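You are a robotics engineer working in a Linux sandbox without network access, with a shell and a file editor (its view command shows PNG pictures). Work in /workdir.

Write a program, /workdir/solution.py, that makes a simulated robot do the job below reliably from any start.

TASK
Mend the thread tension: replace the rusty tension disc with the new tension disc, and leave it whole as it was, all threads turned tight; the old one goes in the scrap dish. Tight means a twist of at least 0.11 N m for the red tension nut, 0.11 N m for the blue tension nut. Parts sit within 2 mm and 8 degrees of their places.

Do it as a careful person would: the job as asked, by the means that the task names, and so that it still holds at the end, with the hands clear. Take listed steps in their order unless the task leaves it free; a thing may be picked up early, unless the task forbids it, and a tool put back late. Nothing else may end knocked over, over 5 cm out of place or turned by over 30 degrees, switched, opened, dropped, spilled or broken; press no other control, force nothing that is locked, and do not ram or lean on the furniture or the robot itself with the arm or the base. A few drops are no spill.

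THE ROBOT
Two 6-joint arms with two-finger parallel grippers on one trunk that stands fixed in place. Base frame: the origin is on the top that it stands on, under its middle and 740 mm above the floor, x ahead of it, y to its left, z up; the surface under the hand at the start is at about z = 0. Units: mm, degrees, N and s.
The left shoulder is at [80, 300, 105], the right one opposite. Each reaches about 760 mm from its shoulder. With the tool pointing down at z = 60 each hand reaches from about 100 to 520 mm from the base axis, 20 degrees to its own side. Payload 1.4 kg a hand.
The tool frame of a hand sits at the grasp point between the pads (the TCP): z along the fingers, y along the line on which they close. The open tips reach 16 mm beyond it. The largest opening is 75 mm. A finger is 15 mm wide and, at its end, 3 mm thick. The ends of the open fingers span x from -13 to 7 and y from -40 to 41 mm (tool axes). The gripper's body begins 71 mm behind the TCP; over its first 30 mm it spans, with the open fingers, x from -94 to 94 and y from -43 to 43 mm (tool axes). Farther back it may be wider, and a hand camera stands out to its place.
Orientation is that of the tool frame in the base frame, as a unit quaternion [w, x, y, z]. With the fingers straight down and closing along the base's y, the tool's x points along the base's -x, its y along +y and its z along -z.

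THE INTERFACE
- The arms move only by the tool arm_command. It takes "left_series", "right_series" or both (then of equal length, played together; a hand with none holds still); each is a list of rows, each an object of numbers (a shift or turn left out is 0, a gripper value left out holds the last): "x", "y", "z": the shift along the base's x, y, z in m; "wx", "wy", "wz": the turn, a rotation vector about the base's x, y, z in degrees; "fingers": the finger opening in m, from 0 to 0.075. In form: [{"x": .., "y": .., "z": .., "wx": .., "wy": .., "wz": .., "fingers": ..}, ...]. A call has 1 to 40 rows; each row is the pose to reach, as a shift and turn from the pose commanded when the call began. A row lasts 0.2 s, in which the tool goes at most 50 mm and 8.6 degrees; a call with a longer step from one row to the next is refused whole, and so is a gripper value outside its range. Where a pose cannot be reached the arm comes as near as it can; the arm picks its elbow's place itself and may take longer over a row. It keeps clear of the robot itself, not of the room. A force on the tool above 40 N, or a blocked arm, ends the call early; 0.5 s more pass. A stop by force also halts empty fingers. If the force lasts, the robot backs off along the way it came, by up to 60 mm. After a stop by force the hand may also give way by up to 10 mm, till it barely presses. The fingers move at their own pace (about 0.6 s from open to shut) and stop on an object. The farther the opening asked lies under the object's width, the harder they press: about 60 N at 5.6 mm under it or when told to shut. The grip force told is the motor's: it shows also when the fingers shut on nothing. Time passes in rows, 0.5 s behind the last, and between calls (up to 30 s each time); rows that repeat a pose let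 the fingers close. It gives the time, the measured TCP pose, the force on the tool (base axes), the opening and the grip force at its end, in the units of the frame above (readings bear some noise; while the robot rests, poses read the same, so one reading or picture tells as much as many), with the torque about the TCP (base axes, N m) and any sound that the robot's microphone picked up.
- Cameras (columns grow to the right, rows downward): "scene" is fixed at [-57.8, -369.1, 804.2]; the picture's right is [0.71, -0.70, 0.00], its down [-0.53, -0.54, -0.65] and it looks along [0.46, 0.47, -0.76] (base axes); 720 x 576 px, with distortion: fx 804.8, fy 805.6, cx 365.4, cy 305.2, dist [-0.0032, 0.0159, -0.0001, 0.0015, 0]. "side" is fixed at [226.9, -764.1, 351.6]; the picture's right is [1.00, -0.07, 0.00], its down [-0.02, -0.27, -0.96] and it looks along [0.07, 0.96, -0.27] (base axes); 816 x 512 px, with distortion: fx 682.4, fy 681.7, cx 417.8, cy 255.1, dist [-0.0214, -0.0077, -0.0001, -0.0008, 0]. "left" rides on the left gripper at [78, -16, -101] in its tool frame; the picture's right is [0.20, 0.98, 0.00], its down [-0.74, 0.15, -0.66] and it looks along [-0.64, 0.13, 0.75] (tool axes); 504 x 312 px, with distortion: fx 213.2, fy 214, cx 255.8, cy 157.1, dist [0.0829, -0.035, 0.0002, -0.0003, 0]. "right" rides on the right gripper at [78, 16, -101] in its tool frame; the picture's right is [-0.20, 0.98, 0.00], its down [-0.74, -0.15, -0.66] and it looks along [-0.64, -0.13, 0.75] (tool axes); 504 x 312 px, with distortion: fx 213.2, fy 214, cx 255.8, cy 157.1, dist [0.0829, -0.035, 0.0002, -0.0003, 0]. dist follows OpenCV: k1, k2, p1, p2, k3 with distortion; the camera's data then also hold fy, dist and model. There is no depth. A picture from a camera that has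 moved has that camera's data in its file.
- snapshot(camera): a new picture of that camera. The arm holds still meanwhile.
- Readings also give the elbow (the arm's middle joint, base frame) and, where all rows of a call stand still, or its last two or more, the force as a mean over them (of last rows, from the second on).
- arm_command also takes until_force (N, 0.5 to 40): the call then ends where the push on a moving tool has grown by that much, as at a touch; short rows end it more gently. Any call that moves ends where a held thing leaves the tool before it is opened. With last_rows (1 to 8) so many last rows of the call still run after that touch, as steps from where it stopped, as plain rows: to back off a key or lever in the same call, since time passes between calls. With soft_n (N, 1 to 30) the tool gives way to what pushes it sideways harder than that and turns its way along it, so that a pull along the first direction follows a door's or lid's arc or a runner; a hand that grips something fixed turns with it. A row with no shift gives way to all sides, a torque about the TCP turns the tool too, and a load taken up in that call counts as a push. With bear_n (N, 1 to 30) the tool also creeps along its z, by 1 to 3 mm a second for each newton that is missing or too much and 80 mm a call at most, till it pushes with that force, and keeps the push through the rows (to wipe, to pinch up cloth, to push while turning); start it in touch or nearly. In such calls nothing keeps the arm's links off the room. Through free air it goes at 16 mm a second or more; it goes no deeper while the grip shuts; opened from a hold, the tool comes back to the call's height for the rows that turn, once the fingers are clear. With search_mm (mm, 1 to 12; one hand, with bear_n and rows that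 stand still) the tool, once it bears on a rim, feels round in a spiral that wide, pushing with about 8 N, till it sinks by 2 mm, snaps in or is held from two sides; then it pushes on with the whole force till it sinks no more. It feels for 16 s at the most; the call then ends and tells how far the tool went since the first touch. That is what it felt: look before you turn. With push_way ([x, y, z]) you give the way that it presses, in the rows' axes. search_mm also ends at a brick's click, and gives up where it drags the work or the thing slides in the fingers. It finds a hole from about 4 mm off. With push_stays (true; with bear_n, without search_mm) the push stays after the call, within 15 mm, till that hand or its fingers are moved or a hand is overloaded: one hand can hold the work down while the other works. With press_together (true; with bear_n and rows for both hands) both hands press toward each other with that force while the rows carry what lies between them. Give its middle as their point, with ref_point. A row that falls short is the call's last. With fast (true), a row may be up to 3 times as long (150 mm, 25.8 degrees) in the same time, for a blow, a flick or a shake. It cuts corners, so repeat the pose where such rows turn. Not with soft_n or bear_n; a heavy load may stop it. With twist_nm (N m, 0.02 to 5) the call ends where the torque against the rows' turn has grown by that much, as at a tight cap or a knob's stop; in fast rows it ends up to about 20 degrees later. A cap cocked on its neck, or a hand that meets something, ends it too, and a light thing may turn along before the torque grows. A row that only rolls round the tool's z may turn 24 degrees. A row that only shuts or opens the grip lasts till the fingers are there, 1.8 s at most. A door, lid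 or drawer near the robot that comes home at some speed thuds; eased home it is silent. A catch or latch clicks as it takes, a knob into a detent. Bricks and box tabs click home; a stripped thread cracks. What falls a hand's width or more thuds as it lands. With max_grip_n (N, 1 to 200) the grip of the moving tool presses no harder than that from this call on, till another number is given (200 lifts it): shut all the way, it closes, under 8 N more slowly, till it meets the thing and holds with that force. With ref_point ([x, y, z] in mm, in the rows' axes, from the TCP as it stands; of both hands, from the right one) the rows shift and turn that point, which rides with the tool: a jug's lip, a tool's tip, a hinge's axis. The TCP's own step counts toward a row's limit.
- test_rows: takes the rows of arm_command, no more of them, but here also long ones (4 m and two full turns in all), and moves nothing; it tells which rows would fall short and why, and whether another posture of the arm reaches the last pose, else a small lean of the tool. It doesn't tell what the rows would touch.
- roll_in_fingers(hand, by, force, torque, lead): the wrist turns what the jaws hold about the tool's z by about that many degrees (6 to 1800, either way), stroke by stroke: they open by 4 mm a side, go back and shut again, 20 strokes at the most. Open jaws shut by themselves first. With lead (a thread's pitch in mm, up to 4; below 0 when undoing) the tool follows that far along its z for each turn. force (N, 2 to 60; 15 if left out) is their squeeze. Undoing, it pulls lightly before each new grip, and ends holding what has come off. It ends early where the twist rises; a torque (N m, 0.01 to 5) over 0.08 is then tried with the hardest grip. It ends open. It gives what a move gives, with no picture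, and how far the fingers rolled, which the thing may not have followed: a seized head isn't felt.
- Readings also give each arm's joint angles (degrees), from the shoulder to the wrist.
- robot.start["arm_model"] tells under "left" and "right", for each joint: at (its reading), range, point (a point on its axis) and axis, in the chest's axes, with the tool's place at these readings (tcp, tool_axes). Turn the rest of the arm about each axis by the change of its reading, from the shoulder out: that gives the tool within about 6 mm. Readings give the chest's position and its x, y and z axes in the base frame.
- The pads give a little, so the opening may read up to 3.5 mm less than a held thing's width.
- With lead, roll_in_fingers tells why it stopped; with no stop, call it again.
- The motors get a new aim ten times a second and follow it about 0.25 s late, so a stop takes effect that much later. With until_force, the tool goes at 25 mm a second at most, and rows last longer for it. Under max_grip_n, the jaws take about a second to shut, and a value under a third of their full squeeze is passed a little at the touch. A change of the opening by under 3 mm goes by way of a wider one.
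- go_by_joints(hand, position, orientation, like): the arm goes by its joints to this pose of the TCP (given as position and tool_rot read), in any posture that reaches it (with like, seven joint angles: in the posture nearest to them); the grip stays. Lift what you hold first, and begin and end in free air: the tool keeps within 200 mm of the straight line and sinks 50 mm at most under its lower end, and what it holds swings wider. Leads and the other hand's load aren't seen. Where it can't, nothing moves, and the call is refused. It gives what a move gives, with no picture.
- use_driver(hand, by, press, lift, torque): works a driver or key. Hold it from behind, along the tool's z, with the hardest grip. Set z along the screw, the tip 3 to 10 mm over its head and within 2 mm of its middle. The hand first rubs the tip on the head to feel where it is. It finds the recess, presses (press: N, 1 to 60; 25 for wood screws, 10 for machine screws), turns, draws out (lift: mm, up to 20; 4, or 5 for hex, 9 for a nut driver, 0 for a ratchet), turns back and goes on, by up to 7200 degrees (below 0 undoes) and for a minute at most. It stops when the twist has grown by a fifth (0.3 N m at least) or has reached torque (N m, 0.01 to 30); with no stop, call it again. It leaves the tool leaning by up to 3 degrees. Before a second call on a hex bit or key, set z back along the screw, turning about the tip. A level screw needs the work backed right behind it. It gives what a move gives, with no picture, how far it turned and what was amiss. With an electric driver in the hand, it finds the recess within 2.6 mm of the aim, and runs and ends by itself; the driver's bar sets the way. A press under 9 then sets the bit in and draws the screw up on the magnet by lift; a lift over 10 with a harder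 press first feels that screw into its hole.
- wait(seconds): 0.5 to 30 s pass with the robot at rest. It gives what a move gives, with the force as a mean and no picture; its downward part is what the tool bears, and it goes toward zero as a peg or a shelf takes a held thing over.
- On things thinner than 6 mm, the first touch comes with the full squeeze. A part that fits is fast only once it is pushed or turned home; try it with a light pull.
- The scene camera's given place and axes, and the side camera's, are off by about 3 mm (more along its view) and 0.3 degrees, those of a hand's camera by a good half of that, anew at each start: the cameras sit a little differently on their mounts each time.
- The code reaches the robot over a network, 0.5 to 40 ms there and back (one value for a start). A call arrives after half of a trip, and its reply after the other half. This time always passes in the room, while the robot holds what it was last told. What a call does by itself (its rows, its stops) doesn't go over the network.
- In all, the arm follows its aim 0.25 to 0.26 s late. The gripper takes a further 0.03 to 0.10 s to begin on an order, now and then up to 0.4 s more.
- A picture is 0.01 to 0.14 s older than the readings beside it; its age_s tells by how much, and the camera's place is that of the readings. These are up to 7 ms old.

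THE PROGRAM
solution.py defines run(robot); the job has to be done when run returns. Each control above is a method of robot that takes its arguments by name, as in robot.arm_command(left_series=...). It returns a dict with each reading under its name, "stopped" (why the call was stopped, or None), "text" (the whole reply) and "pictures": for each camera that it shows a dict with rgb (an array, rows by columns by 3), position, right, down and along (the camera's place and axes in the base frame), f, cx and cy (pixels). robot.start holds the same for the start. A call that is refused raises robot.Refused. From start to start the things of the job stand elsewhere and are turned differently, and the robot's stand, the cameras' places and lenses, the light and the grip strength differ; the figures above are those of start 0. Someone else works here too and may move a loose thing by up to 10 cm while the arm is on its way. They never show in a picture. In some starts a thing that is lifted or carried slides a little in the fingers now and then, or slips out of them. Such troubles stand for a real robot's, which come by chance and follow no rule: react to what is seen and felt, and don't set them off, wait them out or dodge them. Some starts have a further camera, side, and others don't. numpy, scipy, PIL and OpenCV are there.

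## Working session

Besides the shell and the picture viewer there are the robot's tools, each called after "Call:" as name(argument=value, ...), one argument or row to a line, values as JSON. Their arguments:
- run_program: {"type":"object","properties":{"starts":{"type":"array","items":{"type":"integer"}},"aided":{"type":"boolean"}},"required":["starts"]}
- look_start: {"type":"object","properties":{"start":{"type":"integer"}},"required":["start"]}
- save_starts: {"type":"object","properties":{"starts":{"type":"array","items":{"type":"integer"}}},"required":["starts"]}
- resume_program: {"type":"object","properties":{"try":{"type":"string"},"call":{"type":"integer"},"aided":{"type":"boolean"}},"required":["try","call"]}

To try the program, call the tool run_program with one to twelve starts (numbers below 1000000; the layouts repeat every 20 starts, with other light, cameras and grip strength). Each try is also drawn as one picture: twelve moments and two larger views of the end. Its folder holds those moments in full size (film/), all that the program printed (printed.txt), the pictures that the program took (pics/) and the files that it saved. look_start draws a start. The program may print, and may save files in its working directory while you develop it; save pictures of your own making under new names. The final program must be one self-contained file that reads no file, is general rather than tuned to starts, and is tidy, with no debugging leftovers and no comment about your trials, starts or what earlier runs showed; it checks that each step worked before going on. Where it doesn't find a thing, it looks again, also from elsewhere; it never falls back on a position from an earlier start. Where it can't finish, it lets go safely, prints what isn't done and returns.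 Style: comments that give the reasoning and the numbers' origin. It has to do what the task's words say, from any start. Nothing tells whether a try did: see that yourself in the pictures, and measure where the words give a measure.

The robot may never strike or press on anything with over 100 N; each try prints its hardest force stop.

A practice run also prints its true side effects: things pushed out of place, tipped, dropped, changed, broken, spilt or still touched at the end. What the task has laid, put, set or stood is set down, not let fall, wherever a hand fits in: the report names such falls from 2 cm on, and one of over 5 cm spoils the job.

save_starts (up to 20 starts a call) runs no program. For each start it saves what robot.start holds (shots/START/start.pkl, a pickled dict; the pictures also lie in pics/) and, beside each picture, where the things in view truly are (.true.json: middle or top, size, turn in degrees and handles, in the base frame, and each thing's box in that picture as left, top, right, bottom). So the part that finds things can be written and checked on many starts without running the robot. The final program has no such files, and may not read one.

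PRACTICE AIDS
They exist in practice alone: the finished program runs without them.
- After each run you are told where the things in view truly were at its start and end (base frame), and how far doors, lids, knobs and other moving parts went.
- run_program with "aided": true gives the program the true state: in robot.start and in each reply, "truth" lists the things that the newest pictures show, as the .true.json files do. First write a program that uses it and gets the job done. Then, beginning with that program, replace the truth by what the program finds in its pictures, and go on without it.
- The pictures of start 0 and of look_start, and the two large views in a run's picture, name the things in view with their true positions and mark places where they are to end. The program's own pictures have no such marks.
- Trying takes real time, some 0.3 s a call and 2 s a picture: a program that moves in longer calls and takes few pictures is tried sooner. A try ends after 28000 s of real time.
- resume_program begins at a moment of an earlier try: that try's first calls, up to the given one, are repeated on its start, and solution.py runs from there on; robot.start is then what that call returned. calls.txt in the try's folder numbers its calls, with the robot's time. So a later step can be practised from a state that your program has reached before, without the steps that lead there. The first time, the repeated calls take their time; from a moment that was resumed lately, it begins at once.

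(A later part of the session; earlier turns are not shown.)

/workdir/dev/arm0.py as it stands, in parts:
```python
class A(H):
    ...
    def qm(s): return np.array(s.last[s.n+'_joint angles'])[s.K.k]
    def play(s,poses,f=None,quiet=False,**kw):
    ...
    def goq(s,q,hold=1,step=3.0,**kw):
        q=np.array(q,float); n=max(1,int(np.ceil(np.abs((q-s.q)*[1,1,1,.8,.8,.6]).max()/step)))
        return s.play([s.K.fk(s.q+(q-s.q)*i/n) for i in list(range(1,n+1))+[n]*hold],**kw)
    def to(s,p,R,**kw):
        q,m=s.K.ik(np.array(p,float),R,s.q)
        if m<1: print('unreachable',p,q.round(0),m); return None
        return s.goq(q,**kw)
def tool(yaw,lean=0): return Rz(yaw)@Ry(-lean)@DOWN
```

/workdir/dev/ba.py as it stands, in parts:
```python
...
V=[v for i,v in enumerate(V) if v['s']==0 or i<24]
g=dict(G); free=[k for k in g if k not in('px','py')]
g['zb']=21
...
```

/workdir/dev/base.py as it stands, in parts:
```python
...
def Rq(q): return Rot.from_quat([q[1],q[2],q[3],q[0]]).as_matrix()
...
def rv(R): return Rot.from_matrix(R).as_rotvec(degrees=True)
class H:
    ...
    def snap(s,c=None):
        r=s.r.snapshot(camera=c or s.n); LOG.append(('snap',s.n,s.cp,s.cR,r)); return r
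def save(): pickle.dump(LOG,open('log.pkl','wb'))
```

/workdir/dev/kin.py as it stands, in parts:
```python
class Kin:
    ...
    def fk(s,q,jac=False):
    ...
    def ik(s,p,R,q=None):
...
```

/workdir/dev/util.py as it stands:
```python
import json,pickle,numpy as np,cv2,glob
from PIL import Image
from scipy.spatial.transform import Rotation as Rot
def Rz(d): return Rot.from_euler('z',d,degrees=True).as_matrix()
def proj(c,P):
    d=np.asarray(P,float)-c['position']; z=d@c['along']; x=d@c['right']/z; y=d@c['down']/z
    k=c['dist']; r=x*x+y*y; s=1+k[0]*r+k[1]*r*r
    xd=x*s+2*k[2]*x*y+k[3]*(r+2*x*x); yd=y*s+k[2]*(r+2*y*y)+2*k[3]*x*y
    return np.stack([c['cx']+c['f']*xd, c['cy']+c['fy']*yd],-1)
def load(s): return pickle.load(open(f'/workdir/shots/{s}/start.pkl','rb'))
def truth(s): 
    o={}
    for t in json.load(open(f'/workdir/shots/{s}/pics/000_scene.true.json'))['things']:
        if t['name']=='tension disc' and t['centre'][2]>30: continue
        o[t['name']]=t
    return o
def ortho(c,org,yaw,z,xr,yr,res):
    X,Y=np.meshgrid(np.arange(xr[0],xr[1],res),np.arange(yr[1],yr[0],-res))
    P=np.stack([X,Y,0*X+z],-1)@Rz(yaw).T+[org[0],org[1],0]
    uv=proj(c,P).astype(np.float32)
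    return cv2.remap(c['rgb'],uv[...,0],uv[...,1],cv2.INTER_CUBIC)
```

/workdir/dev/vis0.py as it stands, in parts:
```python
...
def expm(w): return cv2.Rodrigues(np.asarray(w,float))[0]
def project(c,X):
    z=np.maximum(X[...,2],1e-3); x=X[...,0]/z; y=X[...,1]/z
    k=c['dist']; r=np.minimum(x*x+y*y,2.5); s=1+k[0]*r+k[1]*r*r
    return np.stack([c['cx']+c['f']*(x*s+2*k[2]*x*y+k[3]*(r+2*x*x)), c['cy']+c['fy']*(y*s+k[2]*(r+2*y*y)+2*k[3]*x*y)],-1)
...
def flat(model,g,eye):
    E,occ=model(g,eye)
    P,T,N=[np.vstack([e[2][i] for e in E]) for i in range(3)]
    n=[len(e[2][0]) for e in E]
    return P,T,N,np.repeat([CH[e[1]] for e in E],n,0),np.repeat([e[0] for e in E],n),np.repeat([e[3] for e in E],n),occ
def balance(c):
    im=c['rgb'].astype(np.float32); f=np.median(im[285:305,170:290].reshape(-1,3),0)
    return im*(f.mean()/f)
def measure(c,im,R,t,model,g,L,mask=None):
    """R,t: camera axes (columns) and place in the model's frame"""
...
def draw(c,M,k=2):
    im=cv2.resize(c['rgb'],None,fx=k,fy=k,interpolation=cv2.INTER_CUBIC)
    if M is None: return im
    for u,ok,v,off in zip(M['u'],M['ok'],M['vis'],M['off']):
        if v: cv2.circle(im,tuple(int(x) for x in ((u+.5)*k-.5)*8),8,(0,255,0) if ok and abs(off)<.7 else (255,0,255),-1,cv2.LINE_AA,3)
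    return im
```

```bash
cd /workdir; sed -i "s/if k not in('px','py')\]/if k not in('px','py','gx','gy','dx','dy')]/; s/^V=\[v for i,v.*$//" dev/ba.py; python3 dev/ba.py | head -24 | tail -14; cat dev/base.py dev/kin.py > dev/bk.py; cat > /tmp/t.py <<'E'
import sys; sys.path.insert(0,'/workdir/dev')
from util import *
from bk import *
from scipy.optimize import least_squares
np.set_printoptions(linewidth=200,suppress=True)
V,obj,g=pickle.load(open('/tmp/ba.pkl','rb'))
for s,run in((13,'003_start13'),(0,'002_start0')):
    K=Kin(load(s),'left'); vs=[v for v in V if v['s']==s]
    lg=pickle.load(open(f'runs/{run}/log.pkl','rb'))
    cmd={e[4]['clock']:K.ik(e[2],e[3],np.array(e[4]['left_joint angles'])[K.k])[0] for e in lg if e[0]=='go'}
    D=[]
    for v in vs:
        c=v['c']; Rc=Rot.from_matrix(np.c_[c['right'],c['down'],c['along']]).as_matrix()
        Rt=Rq(v['last']['left_tool_rot']); D.append((Rt.T@Rc,Rt.T@(c['position']-v['last']['left_position'])))
    Rtc=Rot.from_matrix([d[0] for d in D]).mean().as_matrix(); ttc=np.mean([d[1] for d in D],0)
    print('handeye',ttc,Rtc.round(4).tolist(),np.std([d[1] for d in D],0))
    Q=[]
    for v in vs:
        c=v['c']; Rc=Rot.from_matrix(np.c_[c['right'],c['down'],c['along']]).as_matrix()
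        Rt=Rc@Rtc.T; q=K.ik(c['position']-Rt@ttc,Rt,np.array(v['last']['left_joint angles'])[K.k])[0]; Q.append(q)
    def grav(q):
        p,R,J=K.fk(q,True); return J[2]/5
    def res(x,mode,show=False):
        out=[]
        for v,q in zip(vs,Q):
            lag=np.clip((cmd[v['last']['clock']]-q)/.4,-1,1)
            qq=q+x[:6]+(x[16:22]*grav(q) if mode>0 else 0)+(x[22:28]*lag if mode>1 else 0)
            p,R=K.fk(qq); t=p+R@(ttc+x[6:9]); Rc=R@Rtc@cv2.Rodrigues(np.radians(x[9:12]))[0]
            Rv=Rz(x[15])@v['R']; tv=Rz(x[15])@(v['t']-[260,40,0])+[260,40,0]+x[12:15]
            tip=np.array([0,-15,140.])
            e=np.r_[(tv+Rv@tip)-(t+Rc@tip),rv(Rv@Rc.T)*2]; out.append(e)
            if show: print(q.round(1),lag.round(1),(e/[1,1,1,2,2,2]).round(2))
        if show: return
        return np.r_[np.ravel(out)/.3,x[:6]/3,x[6:9]/1.5,x[9:12]/.2,x[12:16]/[1,1,1,.5],x[16:]/2]
    for mode in(0,1,2):
        r=least_squares(res,np.zeros(28),args=(mode,)); x=r.x
        print(s,mode,'rms',(r.fun[:6*len(vs)].reshape(-1,6)*.3/[1,1,1,2,2,2]).std(0).round(2)); print(' off',x[:6].round(2),'he',x[6:12].round(2),'obj',x[12:16].round(2),'grav',x[16:22].round(2),'lash',x[22:].round(2))
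    if s==13: res(x,2,True)
E
python3 /tmp/t.py
```

```text
{'pl': (87.89, 0.01), 'pw': (37.85, 0.01), 'pr': (12.31, 0.02), 'zp': (27.34, 0.05), 'zb': (21.3, 0.04), 'bl': (97.92, 0.05), 'bw': (49.06, 0.01), 'dr': (4.62, 0.0), 'zd': (28.63, 0.05), 'nr': (12.04, 0.0), 'n0': (95.25, 0.07), 'n1': (105.02, 0.04), 'tl': (124.84, 0.01), 'tw': (69.95, 0.01), 'il': (120.36, 0.01), 'iw': (65.25, 0.01), 'zr': (8.35, 0.05), 'zf': (5.64, 0.04), 'sr': (7.4, 0.0), 'zs': (18.54, 0.04), 'qr': (2.23, 0.01), 'zq': (29.57, 0.05)}
reddot 897 0.02 0.13
bluedot 417 -0.12 0.3
outer 3072 -0.01 0.12
rednut 951 0.01 0.18
peg 2718 -0.01 0.25
base 1964 -0.01 0.29
inner 2921 0.02 0.15
bluenut 1003 -0.01 0.17
pin 78 0.17 0.28
plate 4375 0.0 0.09
pintop 308 -0.06 0.27
{(13, 'tray'): array([256.58602342, 293.37691465, -84.38085157]), (13, 'block'): array([262.,  38., -74.]), (0, 'tray'): array([319.79370494, 303.07586141, -89.97875716]), (0, 'block'): array([340.,  38., -90.])}
13 [ 0.6 10.1  0.  85.9 83.6 89.9  0.5] [-5.1 -3.8 -5.7] [ 2.59 -3.62  0.26]
handeye [  77.27097354  -16.51138746 -101.85998628] [[0.2035, -0.7383, -0.6431], [0.9791, 0.1528, 0.1344], [-0.001, -0.6569, 0.7539]] [0.31567743 0.25373118 0.18364328]
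13 0 rms [0.5  0.46 0.46 0.21 0.11 0.15]
 off [ 2.6   0.67 -0.35 -3.23  2.86  0.3 ] he [-1.11  0.5  -2.88 -0.25  0.03  0.  ] obj [ 4.17 -2.6   0.85 -2.39] grav [0. 0. 0. 0. 0. 0.] lash [0. 0. 0. 0. 0. 0.]
13 1 rms [0.48 0.46 0.41 0.17 0.11 0.15]
 off [ 2.64 -0.6   0.03 -3.43  2.92  0.35] he [-1.77  0.6  -2.04 -0.02  0.03  0.  ] obj [ 3.98 -2.38 -0.23 -2.37] grav [-0.   -1.   -0.02 -0.46  0.24  0.  ] lash [0. 0. 0. 0. 0. 0.]
13 2 rms [0.31 0.33 0.41 0.17 0.11 0.07]
 off [ 2.7  -0.59 -0.04 -3.44  2.97  0.37] he [-2.03  0.7  -2.18 -0.    0.01 -0.01] obj [ 4.21 -2.65 -0.02 -2.39] grav [-0.   -1.   -0.06 -0.33 -0.02 -0.02] lash [-0.21 -0.03  0.   -0.01 -0.07 -0.04]
[ 0.6 10.1 86.  83.6 89.9  0.5] [ 0.2 -1.   0.5  1.   0.3  0.7] [-0.91 -0.35  1.4  -0.32 -0.39  0.05]
[ 0.3  3.3 93.4 83.3 89.9  0.3] [-0.6 -0.9  0.5  0.5  0.2 -0.7] [-0.01 -0.85  0.52 -0.35  0.02 -0.09]
[  4.1   1.1 109.3  69.9  89.9   3.8] [ 0.3 -0.5  0.4 -0.4  0.4  0.9] [-0.06  0.    0.28 -0.32 -0.11  0.07]
[ 16.9   2.6 113.7  63.   89.9 -12.7] [ 0.4  1.   0.6 -0.3  0.3 -0.7] [-0.07  0.64  0.42 -0.4  -0.05 -0.04]
[ 30.   -5.1 121.   63.7  89.7  -0.3] [ 0.2 -0.9  0.6  1.   0.7  1. ] [ 0.3   0.26 -0.05 -0.13  0.16  0.02]
[ 30.   -5.  123.7  60.9  89.7  -0.3] [ 0.2  0.9  0.7 -0.6  0.6  1. ] [ 0.2   0.56 -0.56 -0.11  0.2   0.01]
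[  5.2 -10.1 126.2  63.6  90.2  34.8] [-1.  -0.6  0.9  0.6 -0.4 -0.1] [ 0.25 -0.08  0.14 -0.43  0.09 -0.07]
[ 18.3   7.1 112.   61.2  90.   19. ] [ 0.5  1.  -1.  -0.5  0.1 -1. ] [ 0.1   0.69  0.79 -0.21 -0.05 -0.05]
[ 26.7   7.  112.1  61.   90.  -32.5] [ 0.6 -0.9  1.  -0.4  0.1 -1. ] [ 0.24  0.34  0.43 -0.14  0.14 -0.08]
[ 13.5 -23.3 130.5  54.5  97.4  21.6] [-1.  -0.8  1.  -0.6  0.8  0.6] [ 0.31  0.29 -0.2  -0.29  0.12 -0.17]
[  4.5 -31.2 136.5  49.8  73.5 -31.7] [-1.  -0.5  0.7 -0.4 -1.  -1. ] [ 0.24  0.52 -0.02 -0.23 -0.34 -0.05]
[34.6  6.  90.3 83.2 89.8  4.3] [ 0.3  1.  -1.   1.   0.6  1. ] [ 0.11  0.11 -0.02 -0.08  0.08  0.06]
[48.8 13.2 81.7 84.9 89.9 -0.3] [ 0.9  1.  -1.   0.6  0.3 -1. ] [-0.42 -0.26 -0.42  0.09 -0.05 -0.05]
[48.9 13.3 85.8 80.7 89.9 -0.3] [ 0.8  0.1  1.  -0.7  0.3 -1. ] [-0.4  -0.25 -0.01  0.12 -0.02 -0.02]
[45.6 12.8 87.4 80.1 89.9 25.1] [-0.7 -1.   0.4  0.2  0.3  0.8] [-0.18 -0.11  0.28  0.13 -0.03 -0.05]
[41.9  8.7 92.2 79.5 89.9 57.2] [-0.6 -1.   0.3 -0.2  0.3  1. ] [-0.37 -0.19  0.61  0.07 -0.03 -0.12]
[43.2 15.7 83.2 80.7 89.9 59. ] [ 0.3  1.  -1.   1.   0.3  0.8] [ 0.85  0.27  0.55  0.05 -0.11  0.05]
[44.1 24.1 69.3 86.2 90.  25. ] [ 0.6  1.  -1.   1.  -0.1 -1. ] [ 0.12  0.17  1.08  0.04 -0.14 -0.  ]
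[ 52.8  13.   87.1  80.5  89.9 -26.6] [ 0.8 -1.   1.  -0.9  0.2 -0.9] [ 0.4  -0.6  -0.56  0.22  0.02  0.02]
[ 56.1   9.6  91.1  79.8  90.  -53.3] [ 0.1 -1.   1.  -0.6  0.  -1. ] [ 0.1  -0.24 -0.6   0.34  0.08  0.08]
[ 49.3  -4.6 104.5  60.6  89.4  -1.4] [-0.6 -1.   0.9 -0.7  0.8  1. ] [-0.46  0.21  0.26  0.11 -0.11 -0.15]
[ 54.  -11.2 111.7  54.3 105.9  29.8] [ 0.3 -1.   1.  -0.9  1.   1. ] [ 0.28  0.2  -0.29  0.24 -0.09 -0.18]
[49.4 12.8 86.6 80.3 90.1 -0.6] [-0.5  1.  -1.   0.3 -0.3 -0.4] [-0.17  0.02 -0.25  0.02 -0.16 -0.03]
[49.7 12.8 86.7 80.2 90.2 -0.6] [ 0.1  1.  -1.   0.5 -0.5 -0.4] [ 0.08  0.25 -0.2   0.05 -0.02  0.1 ]
[51.5 12.8 86.8 80.3 90.2 -0.7] [ 0.4  1.  -1.   0.4 -0.4 -0.2] [-0.18  0.01 -0.28  0.06  0.03  0.  ]
[50.1 12.9 86.6 80.3 90.2 -0.6] [-1.   1.  -1.   0.4 -0.5 -0.4] [-0.09  0.41 -0.18  0.05  0.01  0.04]
[48.6 12.9 86.6 80.3 90.2 -0.6] [-1.   1.  -0.8  0.3 -0.5 -0.4] [-0.09  0.06 -0.26  0.07 -0.01  0.06]
[49.  12.9 86.5 80.3 90.1 -0.7] [ 0.5 -0.2 -0.7  0.4 -0.1 -0.3] [ 0.21  0.26 -0.23  0.1  -0.12  0.04]
[48.9 11.4 86.6 80.3 90.  -0.8] [ 0.7 -1.  -0.9  0.3 -0.   0.1] [-0.45 -0.37  0.    0.1  -0.1   0.02]
[49.1 12.4 86.5 80.5 90.1 -0.8] [ 0.3  1.  -0.6 -0.1 -0.3 -0. ] [ 0.01 -0.05 -0.3   0.01 -0.01  0.03]
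[49.1 13.6 86.5 80.4 90.1 -0.9] [ 0.3  1.  -0.6  0.2 -0.2  0.2] [-0.05 -0.26 -0.18  0.08 -0.05  0.  ]
[49.1 13.6 86.5 80.4 90.1 -0.9] [ 0.2 -0.6  0.5  0.2 -0.2  0.3] [ 0.03 -0.09 -0.21  0.08 -0.04  0.05]
[49.1 13.5 88.4 80.4 90.2 -0.9] [ 0.3 -0.5  0.8  0.  -0.4  0.3] [ 0.11 -0.35 -0.31  0.08 -0.02  0.05]
[49.2 13.6 87.1 80.5 90.  -0.9] [ 0.1 -0.6 -1.  -0.1 -0.1  0.2] [ 0.54  0.08 -0.28  0.03 -0.16  0.06]
[49.2 13.6 85.5 80.4 90.  -0.9] [ 0.1 -0.6 -0.8  0.1 -0.   0.2] [ 0.23  0.09 -0.01  0.09 -0.06  0.1 ]
[49.1 13.5 85.8 81.  90.  -0.9] [ 0.2 -0.5  1.  -0.1 -0.1  0.3] [-0.03 -0.23 -0.34  0.07 -0.07  0.05]
[49.1 13.5 86.3 82.5 90.1 -1. ] [ 0.4 -0.5 -0.1  1.  -0.3  0.5] [-0.31 -0.78 -0.31  0.03 -0.08  0.01]
[49.1 13.6 86.2 81.4 90.  -0.9] [ 0.2 -0.5  0.  -1.   0.1  0.2] [ 0.13  0.05 -0.25  0.11 -0.08  0.01]
[49.1 13.6 86.2 80.  89.9 -0.9] [ 0.3 -0.6  0.1 -1.   0.2  0.2] [-0.27 -0.04 -0.01  0.1  -0.13 -0.01]
[49.2 13.5 86.3 80.3 90.2 -0.8] [ 0.1 -0.4 -0.2  0.3  0.8  0.1] [ 0.37 -0.08 -0.13  0.05 -0.08  0.04]
[49.2 13.5 86.2 80.2 92.2 -0.9] [ 0.  -0.5 -0.1  0.6  0.7  0.2] [ 0.01  0.4  -0.03  0.06 -0.    0.11]
[49.2 13.5 86.3 80.3 91.  -0.9] [ 0.1 -0.4 -0.1  0.3 -1.   0.2] [ 0.22 -0.03 -0.14  0.07 -0.1   0.07]
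[49.1 13.5 86.2 80.4 89.3 -0.9] [ 0.3 -0.5  0.1  0.1 -0.8  0.2] [-0.35 -0.29 -0.26  0.06 -0.08 -0.03]
[49.1 13.6 86.3 80.5 89.8 -0.8] [ 0.3 -0.5 -0.1 -0.2  0.6  1. ] [-0.36 -0.26  0.22  0.03 -0.12 -0.05]
[49.2 13.5 86.2 80.5 89.8  1.3] [ 0.1 -0.4 -0.  -0.1  0.6  0.9] [ 0.04  0.11 -0.15  0.08 -0.03  0.04]
[49.2 13.5 86.3 80.4 89.8 -0. ] [ 0.1 -0.4 -0.2  0.1  0.6 -0.7] [-0.01  0.16  0.15  0.1  -0.03  0.07]
[49.1 13.5 86.2 80.5 89.8 -1.2] [ 0.3 -0.5  0.  -0.1  0.6 -1. ] [-0.62 -0.17 -0.1   0.09 -0.07 -0.04]
handeye [  78.01893895  -16.24220063 -101.78912433] [[0.2036, -0.7383, -0.643], [0.979, 0.1533, 0.1341], [-0.0004, -0.6569, 0.754]] [0.18791454 0.20736492 0.13860445]
0 0 rms [0.38 0.74 0.51 0.3  0.1  0.14]
 off [ 1.5   0.17  0.08 -0.26  3.48 -0.91] he [-1.46 -1.22  0.11  0.06 -0.19 -0.09] obj [-1.51  2.98  0.02 -0.84] grav [0. 0. 0. 0. 0. 0.] lash [0. 0. 0. 0. 0. 0.]
0 1 rms [0.42 0.58 0.3  0.26 0.13 0.14]
 off [ 1.47 -1.85  0.76 -0.84  3.48 -0.68] he [-2.57 -1.03  0.3   0.24 -0.13 -0.04] obj [-2.14  3.47  0.12 -0.56] grav [ 0.   -1.25 -0.2   2.07  0.74  0.  ] lash [0. 0. 0. 0. 0. 0.]
0 2 rms [0.33 0.58 0.32 0.19 0.07 0.12]
 off [ 1.87 -0.45 -1.09 -0.24  3.19 -0.8 ] he [-2.31 -1.16  0.4   0.2  -0.15 -0.05] obj [-0.23  1.47  0.08 -0.97] grav [ 0.   -0.76 -1.14  0.75  0.83  0.01] lash [-0.23  0.02  0.08 -0.11  0.53 -0.08]
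```

```bash
cd /workdir; cat > dev/e3.py <<'E'
def run(robot):
    L=A(robot,'left'); Rr=A(robot,'right')
    L.to([300,440,150],tool(60))
    for f in (75,55,35,20,0):
        L.goq(L.q,f=f,hold=4); L.snap()
    L.to([300,300,160],tool(0))
    L.to([250,-40,150],tool(-90,0),f=35)
    Rr.to([300,-250,150],tool(30,10)); Rr.to([250,-140,140],tool(90,45))
    Rr.snap()
    for y in(-60,-30,0):
        L.to([250,-40,150],tool(y,0)); Rr.snap()
    Rr.to([300,-250,150],tool(30,10))
    rng=np.random.default_rng(0)
    W=np.array([.3,.7,.45,.45,.35,.4])
    def qf():
        c=L.last; return L.K.ik(L.p(),L.R(),L.qm())[0]
    for mode in ('A','B','C'):
      for k in range(5):
        p=np.array([249,82,140.])+rng.uniform(-10,10,3)*[1,1,.3]; R=tool(-50)
        L.to(p+rng.uniform(-10,10,3)*[1,1,.3],R,quiet=True); qt=L.K.ik(p,R,L.q)[0]; b=np.zeros(6); out=[]
        for it in range(4):
            if mode=='A':
                L.play([L.K.fk(qt+b+W*a) for a in(0,2.4,-2.1,1.8,-1.5,1.2,-.9,.6,-.3,0)],quiet=True); b+=(qt-qf())*(1 if it==0 else .6)
            if mode=='B':
                L.play([L.K.fk(qt+b+W*a) for a in(0,1.8,1.8,-1.5,-1.5,1.2,1.2,-1,-1,.8,.8,-.6,-.6,0)],quiet=True); b+=(qt-qf())*(1 if it==0 else .6)
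            if mode=='C':
                L.play([L.K.fk(qt+b+W*a) for a in(0,-3,-3,-2,-1,0,.5,1,1)],quiet=True); b+=(qt-qf())*(1 if it==0 else .6)
            out.append((L.p()-p).round(1))
        print(mode,*out,b.round(2))
    save()
E
cat dev/base.py dev/kin.py dev/arm0.py dev/e3.py > solution.py
```

```text
(no output)
```

Call:
run_program(
  starts=[13],
  aided=true,
)

```text
start 13: the program ran to its end; ended at 206 s after 94 calls; force stops 0; side effects: none; picture: runs/004_start13/film.png
truly, at the start (base frame, mm): tension block middle [262.0, 38.0, 52.0], turned -74.0 degrees; felt pad middle [249.0, 82.0, 54.0], turned -74.0 degrees; tension disc middle [231.0, 201.0, 22.0], turned -85.0 degrees; tension disc middle [249.0, 82.0, 61.0], turned -74.0 degrees; felt pad middle [249.0, 82.0, 65.0], turned -74.0 degrees; spring cup middle [249.0, 82.0, 70.0], turned -74.0 degrees; cone spring middle [249.0, 82.0, 79.0], turned -74.0 degrees; stop washer middle [249.0, 82.0, 90.0], turned -74.0 degrees; felt pad middle [274.0, -5.0, 54.0], turned -74.0 degrees; tension disc middle [274.0, -5.0, 58.0], turned -74.0 degrees; tension disc middle [274.0, -5.0, 61.0], turned -74.0 degrees; felt pad middle [274.0, -5.0, 65.0], turned -74.0 degrees; spring cup middle [274.0, -5.0, 71.0], turned -74.0 degrees; cone spring middle [274.0, -5.0, 79.0], turned -74.0 degrees; stop washer middle [274.0, -5.0, 90.0], turned -74.0 degrees; red tension nut middle [249.0, 82.0, 100.0], turned -74.0 degrees
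truly, at the end (base frame, mm): tension block middle [262.0, 38.0, 52.0], turned -74.0 degrees; tension disc middle [231.0, 201.0, 22.0], turned -85.0 degrees; tension disc middle [249.0, 82.0, 61.0], turned -74.0 degrees; spring cup middle [249.0, 82.0, 70.0], turned -74.0 degrees; cone spring middle [249.0, 82.0, 79.0], turned -74.0 degrees; felt pad middle [274.0, -5.0, 54.0], turned -74.0 degrees; tension disc middle [274.0, -5.0, 58.0], turned -74.0 degrees; tension disc middle [274.0, -5.0, 61.0], turned -74.0 degrees; felt pad middle [274.0, -5.0, 65.0], turned -74.0 degrees; spring cup middle [274.0, -5.0, 71.0], turned -74.0 degrees; cone spring middle [274.0, -5.0, 79.0], turned -74.0 degrees; stop washer middle [274.0, -5.0, 90.0], turned -74.0 degrees; red tension nut middle [249.0, 82.0, 100.0], turned -74.0 degrees; blue tension nut middle [274.0, -5.0, 99.0], turned -74.0 degrees; rusty tension disc middle [249.0, 82.0, 58.0], turned -74.0 degrees; scrap dish top [270.0, -197.0, 4.0], turned -87.0 degrees
eft t=14.9 cmd [300. 300. 160.] err [ 2.9  0.8 -0.8] [-0.11 -0.11  0.57] dq [-0.3  0.5 -0.5 -0.2 -0.1  0.3] F [2.3, 0.5, 0.7] open 0.0 43.0 None
unreachable [250, -40, 150] [ 64.  40.  44.  96.  90. -26.] -7.662979651548426
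right t=17.6 cmd [ 300. -250.  150.] err [ 1.4 -2.2 -0.6] [-0.23  0.46 -0.95] dq [-0.5  0.7 -0.5  0.3  0.2  0.4] F [0.6, 0.4, 0.0] open 75.0 0.0 None
right t=20.5 cmd [ 250. -140.  140.] err [ 1.5 -1.  -0.1] [-0.65  0.4  -0.54] dq [-0.1  0.5 -0.6  0.2  0.6  0.5] F [2.6, -0.8, 1.4] open 75.0 0.1 None
unreachable [250, -40, 150] [61. 42. 40. 97. 90.  1.] -9.255311306524476
unreachable [250, -40, 150] [58. 40. 44. 96. 90. 28.] -7.507845034949568
unreachable [250, -40, 150] [55. 35. 54. 92. 90. 55.] -3.8978516040211844
right t=23.6 cmd [ 300. -250.  150.] err [-1.6  1.8 -1.9] [ 0.54 -0.2   0.53] dq [ 0.1 -0.5  0.9 -0.6 -0.7 -0.4] F [-3.1, -0.8, -1.1] open 75.0 0.1 None
A [-1.4  0.4 -1.1] [ 0.4 -0.4 -0.1] [ 0.3 -0.4 -0. ] [0.3 0.  0.3] [-0.17 -0.02 -0.25  0.11 -0.05 -0.  ]
A [-1.1  0.6 -1. ] [ 0.6 -0.1  0.4] [-0.  -0.7 -0.6] [ 0.2 -0.1 -0.1] [-0.11 -0.1  -0.17  0.01 -0.01  0.05]
A [-1.   0.5 -1.2] [-0.4  0.   0.7] [ 1.  -0.4 -0.4] [ 0.4 -0.9  0. ] [-0.16 -0.19 -0.02 -0.05 -0.13 -0.1 ]
A [-0.7 -0.2 -0.7] [-0.2  0.2 -0.7] [0.1 0.1 0.2] [-0.3 -0.4 -0.1] [-0.21 -0.04 -0.21  0.07 -0.1   0.  ]
A [-0.2 -0.6  0. ] [-1.3  1.2 -0.8] [ 0.5 -0.2 -0.5] [ 0.8 -0.3  0. ] [-0.1  -0.09 -0.07  0.04 -0.07  0.11]
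B [ 0.1 -0.1  0.2] [-0.5  0.9 -0.6] [-0.4 -0.4 -0.2] [ 0.1  0.3 -0.3] [-0.03 -0.04 -0.1  -0.04 -0.05  0.1 ]
B [-0.7  0.3 -1.1] [ 0.8 -0.2  0.9] [-0.3  0.7 -0.3] [ 0.3 -1.3  0.2] [-0.05 -0.01 -0.13  0.11  0.02  0.02]
B [-0.8  0.   0.1] [0.5 0.5 0.3] [ 0.6 -0.5 -0.5] [-0.7  0.1 -0.3] [-0.07  0.05 -0.15  0.03 -0.04 -0.07]
B [-0.5  0.9 -0.5] [-0.2 -0.9  0.2] [-0.7  0.3  0.2] [ 0.5 -0.7 -0.2] [-0.13  0.12 -0.26  0.1  -0.11 -0.07]
B [-0.5  1.  -0.5] [0.2 0.3 0.2] [-0.6 -0.2  0.3] [-0.2 -0.2 -0. ] [-0.02  0.2  -0.32  0.01  0.05  0.14]
C [-1.2  0.7 -0.5] [-0.9  0.9 -1.2] [ 0.  -0.1  0.4] [ 1.  -0.9  0.6] [-0.15 -0.1  -0.12 -0.21 -0.1   0.12]
C [-0.9  0.5 -0.5] [ 0.  -0.  -0.6] [0.2 0.4 0.4] [-0.3  0.1  0.1] [-0.11 -0.   -0.17 -0.11 -0.07  0.1 ]
C [-1.2  1.1 -1.5] [ 0.2 -1.3  1.6] [0.8 0.6 0.6] [ 0.3 -0.3 -0.8] [-0.05 -0.13 -0.05 -0.13 -0.09  0.01]
C [-1.4  1.  -0.3] [ 0.6 -1.1 -0.1] [-0.2  0.1  0.3] [ 0.2 -0.   0.1] [-0.13 -0.05 -0.05 -0.19 -0.03  0.13]
C [-0.8 -0.1 -0.4] [-0.2  0.6 -0.5] [ 0.1  0.7 -0.7] [-0.2 -0.1  0.4] [-0.14 -0.04 -0.19 -0.09 -0.11  0.12]
```

```bash
cd /workdir; ls runs/004_start13/pics | grep png; python3 -c "
from PIL import Image
import glob
fs=sorted(glob.glob('runs/004_start13/pics/*left.png'))[1:]
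W=Image.new('RGB',(1920,1200))
for j,f in enumerate(fs[:5]): W.paste(Image.open(f).crop((180,90,340,240)).resize((640,600),Image.BICUBIC),((j%3)*640,(j//3)*600))
W.paste(Image.open(sorted(glob.glob('runs/004_start13/pics/*right.png'))[1]),(1280,600))
W.save('/tmp/a.png')
"
```

```text
000_left.png
000_right.png
000_scene.png
000_side.png
003_left.png
006_left.png
008_left.png
010_left.png
013_left.png
018_right.png
019_right.png
020_right.png
021_right.png
```

View /tmp/a.png

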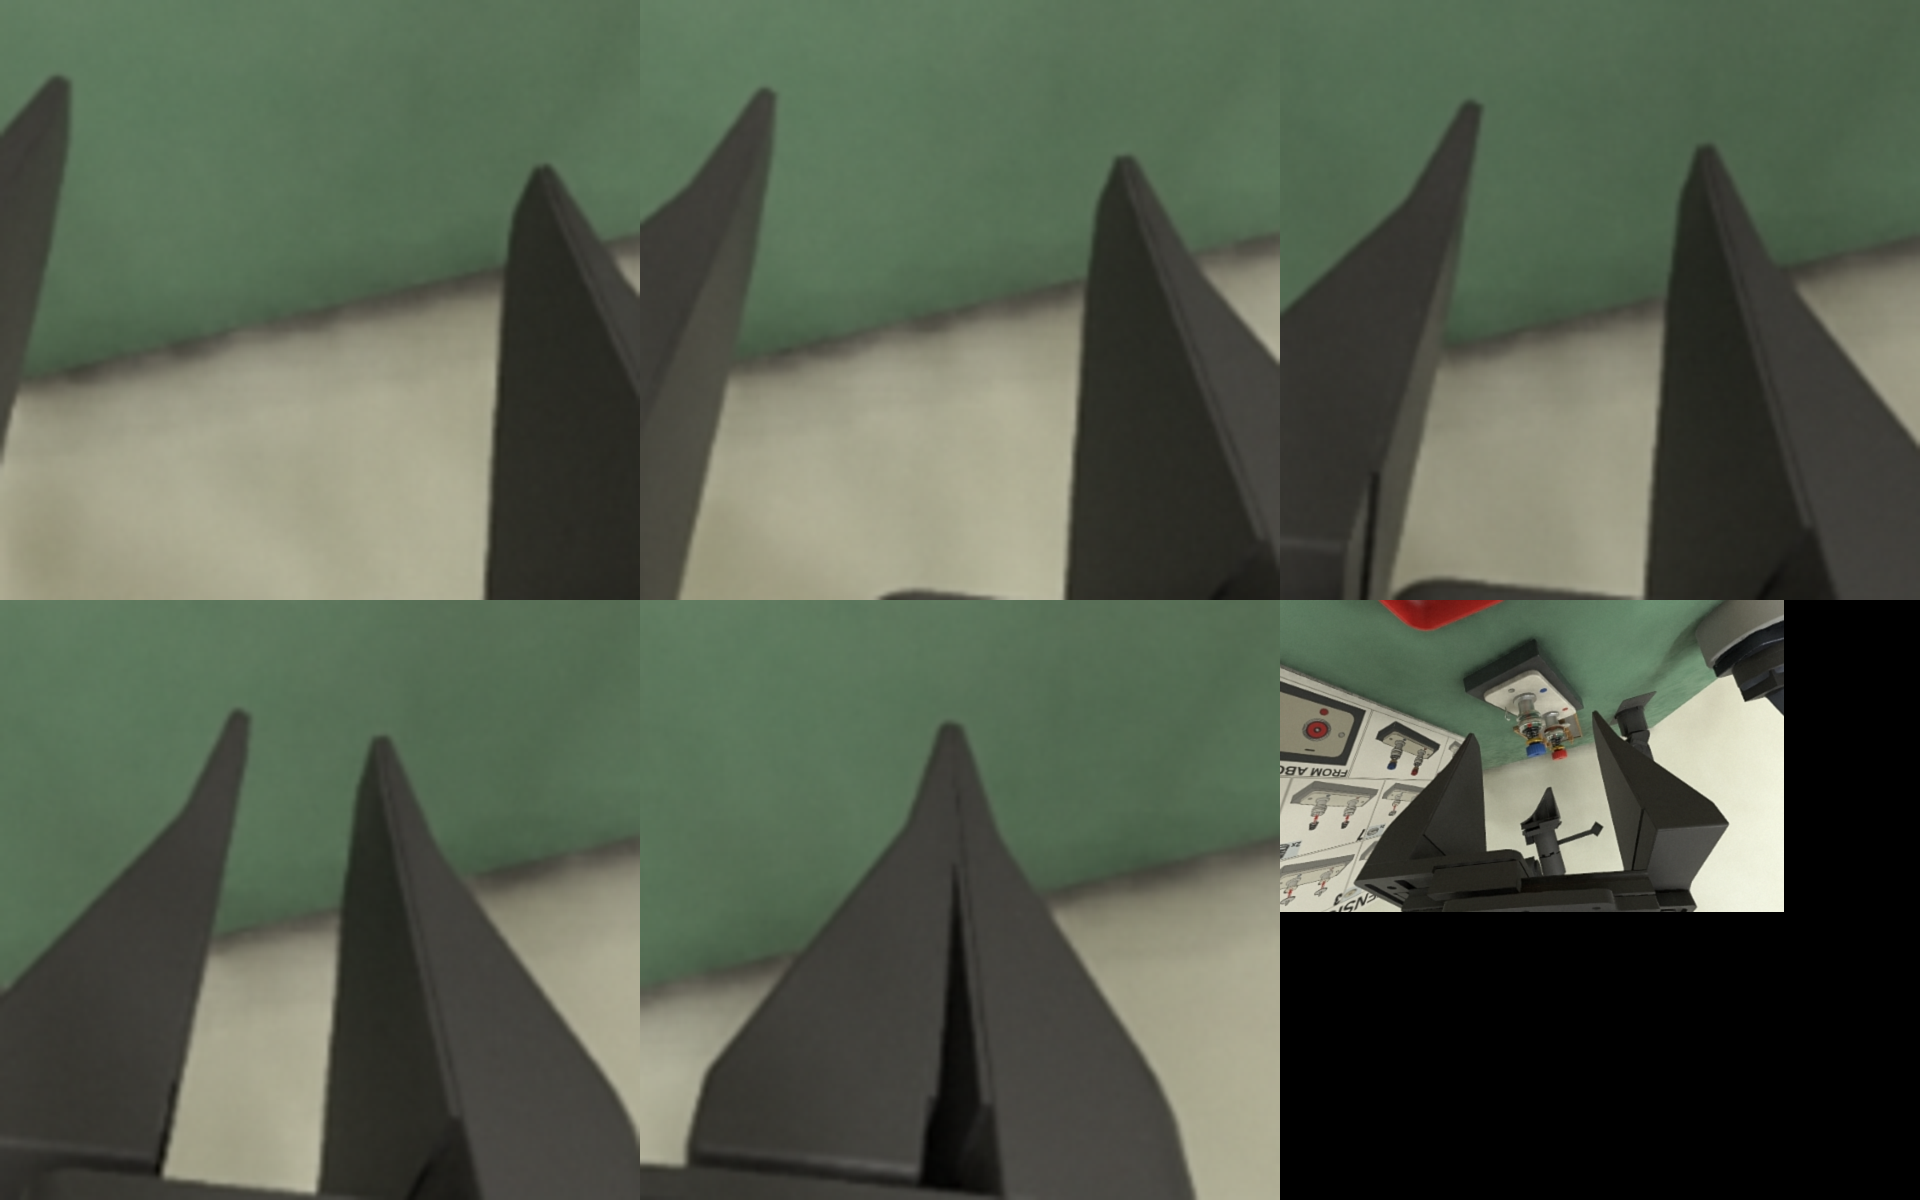

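```bash
cd /workdir; cat > dev/fing.py <<'E'
import sys; sys.path.insert(0,'/workdir/dev')
from util import *
from vis0 import *
from bk import Rq
from scipy.optimize import least_squares
np.set_printoptions(linewidth=200,suppress=True)
D=[]
for s in range(20):
    st=load(s); c=st['pictures']['left']; Rt=Rq(st['left_tool_rot']); D.append((Rt.T@np.c_[c['right'],c['down'],c['along']],Rt.T@(c['position']-st['left_position'])))
R0=Rot.from_matrix([d[0] for d in D]).mean().as_matrix(); t0=np.mean([d[1] for d in D],0); print(R0.round(5).tolist(),t0, Rot.from_matrix(R0).as_rotvec())
lg=pickle.load(open('runs/004_start13/log.pkl','rb'))
pics=[e[4]['pictures']['left'] for e in lg if e[0]=='snap' and e[1]=='left']
c=pics[0]
def ray(u):
    K=np.array([[c['f'],0,c['cx']],[0,c['fy'],c['cy']],[0,0,1]]); x=cv2.undistortPoints(np.array([[u]],float),K,c['dist'])[0,0]; return R0@np.r_[x,1]
def onplane(u,y): d=ray(u); return t0+d*(y-t0[1])/d[1]
f=lambda x,y:(180+(x+.5)/4-.5,90+(y+.5)/4-.5)
for u in (f(536,168),f(513,215),f(503,300),f(487,590)): print(onplane(u,37.5))
for u in (f(70,82),f(68,130),f(0,460)): print(onplane(u,-37.5))
# apex triangulation
for a,b,o in((f(60,75),f(543,164),75),(f(766-640,87),f(1125-640,155),55),(f(1471-1280,99),f(1705-1280,143),35),(f(239,709-600),f(381,735-600),20)):
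    da,db=ray(a),ray(b); w=o+2
    k=np.linalg.lstsq(np.c_[-da,db],[0,w,0],rcond=None)[0]; print(o,t0+k[0]*da,t0+k[1]*db)
ims=[]
for p,o in zip(pics,(75,55,35)):
    X,Z=np.meshgrid(np.arange(-30,30,.1),np.arange(-40,25,.1)); uv=project(c,(np.stack([X,0*X+o/2,Z],-1)-t0)@R0).astype(np.float32)
    im=cv2.remap(p['rgb'],uv[...,0],uv[...,1],cv2.INTER_CUBIC); im=np.clip(im*1.8,0,255).astype(np.uint8); im[::100,:]=255; im[:,::100]=255; ims.append(im)
Image.fromarray(np.hstack(ims)).save('/tmp/a.png')
E
python3 dev/fing.py
```

```text
[[0.20252, -0.73872, -0.64287], [0.97928, 0.15271, 0.13302], [-9e-05, -0.65649, 0.75434]] [  77.73448208  -16.24633633 -101.8203137 ] [-0.59934314 -0.4879543   1.30418227]
[ 6.66262678 37.5        16.21512883]
[-3.55700875 37.5        16.61955933]
[-13.80188738  37.5          5.83528038]
[-40.73525937  37.5        -32.28110666]
[  9.3694683  -37.5         12.29523559]
[  1.4624235  -37.5         11.60120476]
[-26.4709297  -37.5        -29.20000772]
75 [  8.78058114 -39.42478326  14.71753306] [ 8.58664701 37.57455689 14.60265356]
55 [  9.40781946 -29.58321912  13.76628187] [ 9.0198545  27.41321396 13.53653272]
35 [  9.82893379 -19.78795965  13.07864114] [ 9.62058183 17.2104569  12.95545584]
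20 [ 11.09996828 -12.50107376  10.60105388] [11.06150415  9.49883537 10.5782584 ]
```

View /tmp/a.png

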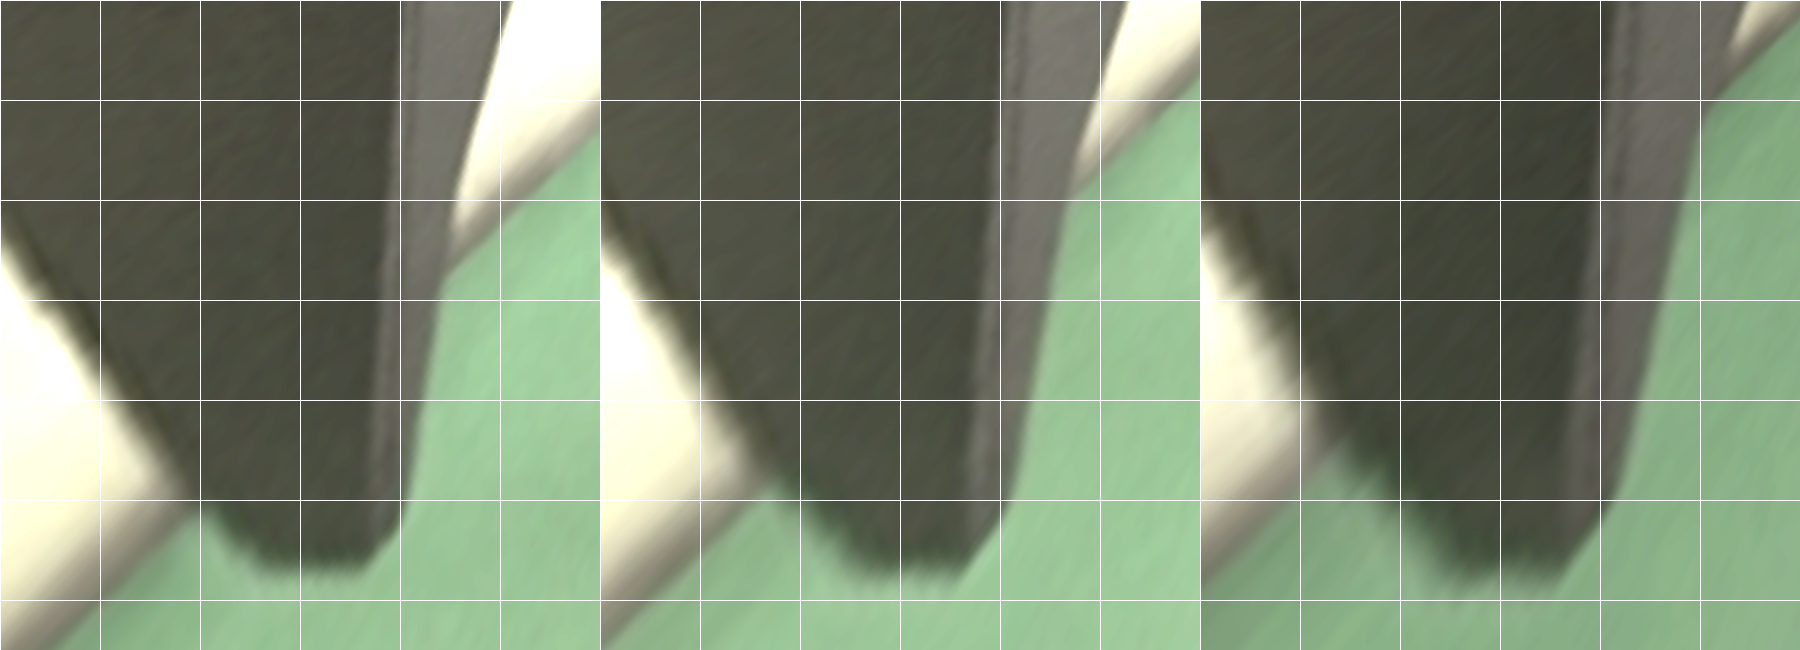

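```bash
cd /workdir; cat >> dev/fing.py <<'E'
CH['fin']=[0,-1,0]
gf=dict(ax=-25.,bx=-8.,ay=0.,by=0.,z=16.,cx=6.,cy=0.,dy=2.,ex=6.3,ey=2.6,fx=8.5,fy=6.)
def fingers(g,eye):
    E=[]
    for s in(-1,1):
        V=lambda x,y,z:np.array([x,s*(g['o']/2+y),z])
        for nm,a,b,n,N in(('far',V(g['ax'],g['ay'],-12),V(g['bx'],g['by'],11),14,(-.8,0,.6)),('end',V(-3,g['cy'],g['z']),V(4,g['cy'],g['z']),6,(0,0,1)),
                        ('apex',V(g['cx'],.6,g['z']),V(g['cx'],1.4,g['z']),3,(.7,0,.7)),('outer',V(g['ex'],g['ey'],13),V(g['fx'],g['fy'],-8),14,(0,s,0))):
            t=np.linspace(0,1,n)[:,None]; E.append((nm+str(s),'fin',(a+t*(b-a),np.tile((b-a)/np.linalg.norm(b-a),(n,1)),np.tile(N,(n,1))*1.),-1))
    return E,[]
views=[(load(s)['pictures']['left'],75,s) for s in range(20)]+[(p,o,13) for p,o in zip(pics,(75,55,35))]
ims=[balance(v[0]) for v in views]
keys=[k for k in gf if k not in('dy',)]
x=np.zeros(120+len(keys))
def pose(x,s): return R0@expm(np.radians(x[6*s+3:6*s+6])),t0+x[6*s:6*s+3]
def geo(x,o): g=dict(gf,o=o); [g.__setitem__(k,gf[k]+x[120+i]) for i,k in enumerate(keys)]; return g
for L in(7,5,4,3,2,2):
    Ms=[measure(c,im,*pose(x,s),fingers,geo(x,o),L) for (c,o,s),im in zip(views,ims)]
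    def res(x):
        out=[]
        for (c,o,s),M in zip(views,Ms):
            R,t=pose(x,s); P=flat(fingers,geo(x,o),t)[0]; out.append((((M['m']-project(c,(P-t)@R))*M['n']).sum(1))[M['ok']])
        return np.r_[np.concatenate(out)/.2,(x[:120].reshape(20,6)/[1.5,1.5,1.5,.15,.15,.15]).ravel(),x[120:]/2]
    for it in range(3):
        r=res(x); J=np.stack([(res(x+1e-3*e)-r)/1e-3 for e in np.eye(len(x))],1); w=1/(1+(r/(L*1.))**2); w[-len(x):]=1
        x=x-np.linalg.solve(J.T@(J*w[:,None]),J.T@(w*r))
    print(L,np.median(np.abs(r))*.2*1.48)
print({k:round(v,2) for k,v in geo(x,0).items()}); print(x[:120].reshape(20,6).round(2)); print(x[:120].reshape(20,6).mean(0),x[:120].reshape(20,6).std(0))
for k in sorted(set(Ms[0]['name'])): a=np.concatenate([M['off'][(M['name']==k)&M['ok']] for M in Ms]); print(k,np.median(a).round(2),(1.48*np.median(np.abs(a))).round(2))
Image.fromarray(np.vstack([draw(views[i][0],Ms[i],6)[560:1100,900:2200] for i in(4,22)])).save('/tmp/a.png')
E
time python3 dev/fing.py | tail -38
```

```text
35 [  9.82893379 -19.78795965  13.07864114] [ 9.62058183 17.2104569  12.95545584]
20 [ 11.09996828 -12.50107376  10.60105388] [11.06150415  9.49883537 10.5782584 ]
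7 0.17645953087729035
5 0.13703514009834897
4 0.1343977074860505
3 0.12914211852821225
2 0.12133671515866983
2 0.11883060478365341
{'ax': np.float64(-28.79), 'bx': np.float64(-8.39), 'ay': np.float64(0.82), 'by': np.float64(0.09), 'z': np.float64(15.05), 'cx': np.float64(6.07), 'cy': np.float64(0.25), 'dy': 2.0, 'ex': np.float64(6.8), 'ey': np.float64(2.9), 'fx': np.float64(6.9), 'fy': np.float64(6.56), 'o': 0}
[[-1.06 -1.35 -0.97  0.02 -0.09 -0.06]
 [-0.78 -0.49  0.2   0.06 -0.05 -0.07]
 [ 0.27  1.37  0.87 -0.03  0.09 -0.08]
 [ 0.68  0.19  0.68 -0.03  0.11 -0.03]
 [ 0.8  -1.62  0.48 -0.03  0.06  0.15]
 [ 0.26  1.11 -2.43  0.08 -0.02 -0.03]
 [ 3.31 -1.07 -1.29  0.01  0.05  0.01]
 [ 1.25  0.29  1.04  0.12 -0.01 -0.04]
 [ 0.24  0.54 -0.01  0.12 -0.02 -0.07]
 [ 0.03  0.2   0.56  0.1  -0.05  0.19]
 [-0.75  1.55  1.   -0.04 -0.01  0.06]
 [-0.69  0.35  0.06 -0.01  0.05  0.09]
 [ 2.2   0.13 -1.56 -0.2   0.15 -0.03]
 [-1.17  0.92 -1.74  0.1  -0.13 -0.14]
 [ 0.72 -0.83 -2.7  -0.    0.16 -0.09]
 [ 0.4  -0.23  1.28 -0.05  0.03  0.08]
 [-1.18  0.11  2.36 -0.09 -0.03  0.08]
 [ 0.54  0.42  0.37  0.04 -0.08 -0.02]
 [-0.34 -0.58 -1.1  -0.09 -0.05 -0.08]
 [-1.78  0.19  1.38 -0.12  0.14  0.09]]
[ 0.14701183  0.06051591 -0.0764425  -0.00155455  0.01523327  0.00094418] [1.1836584  0.83735973 1.33249361 0.08265238 0.08145149 0.0860897 ]
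apex-1 0.02 0.18
apex1 -0.02 0.21
end-1 -0.0 0.07
end1 -0.0 0.09
far-1 0.01 0.24
far1 0.02 0.2
outer-1 0.01 0.11
outer1 0.01 0.06
real	0m22.812s
user	0m24.396s
sys	0m0.294s
```

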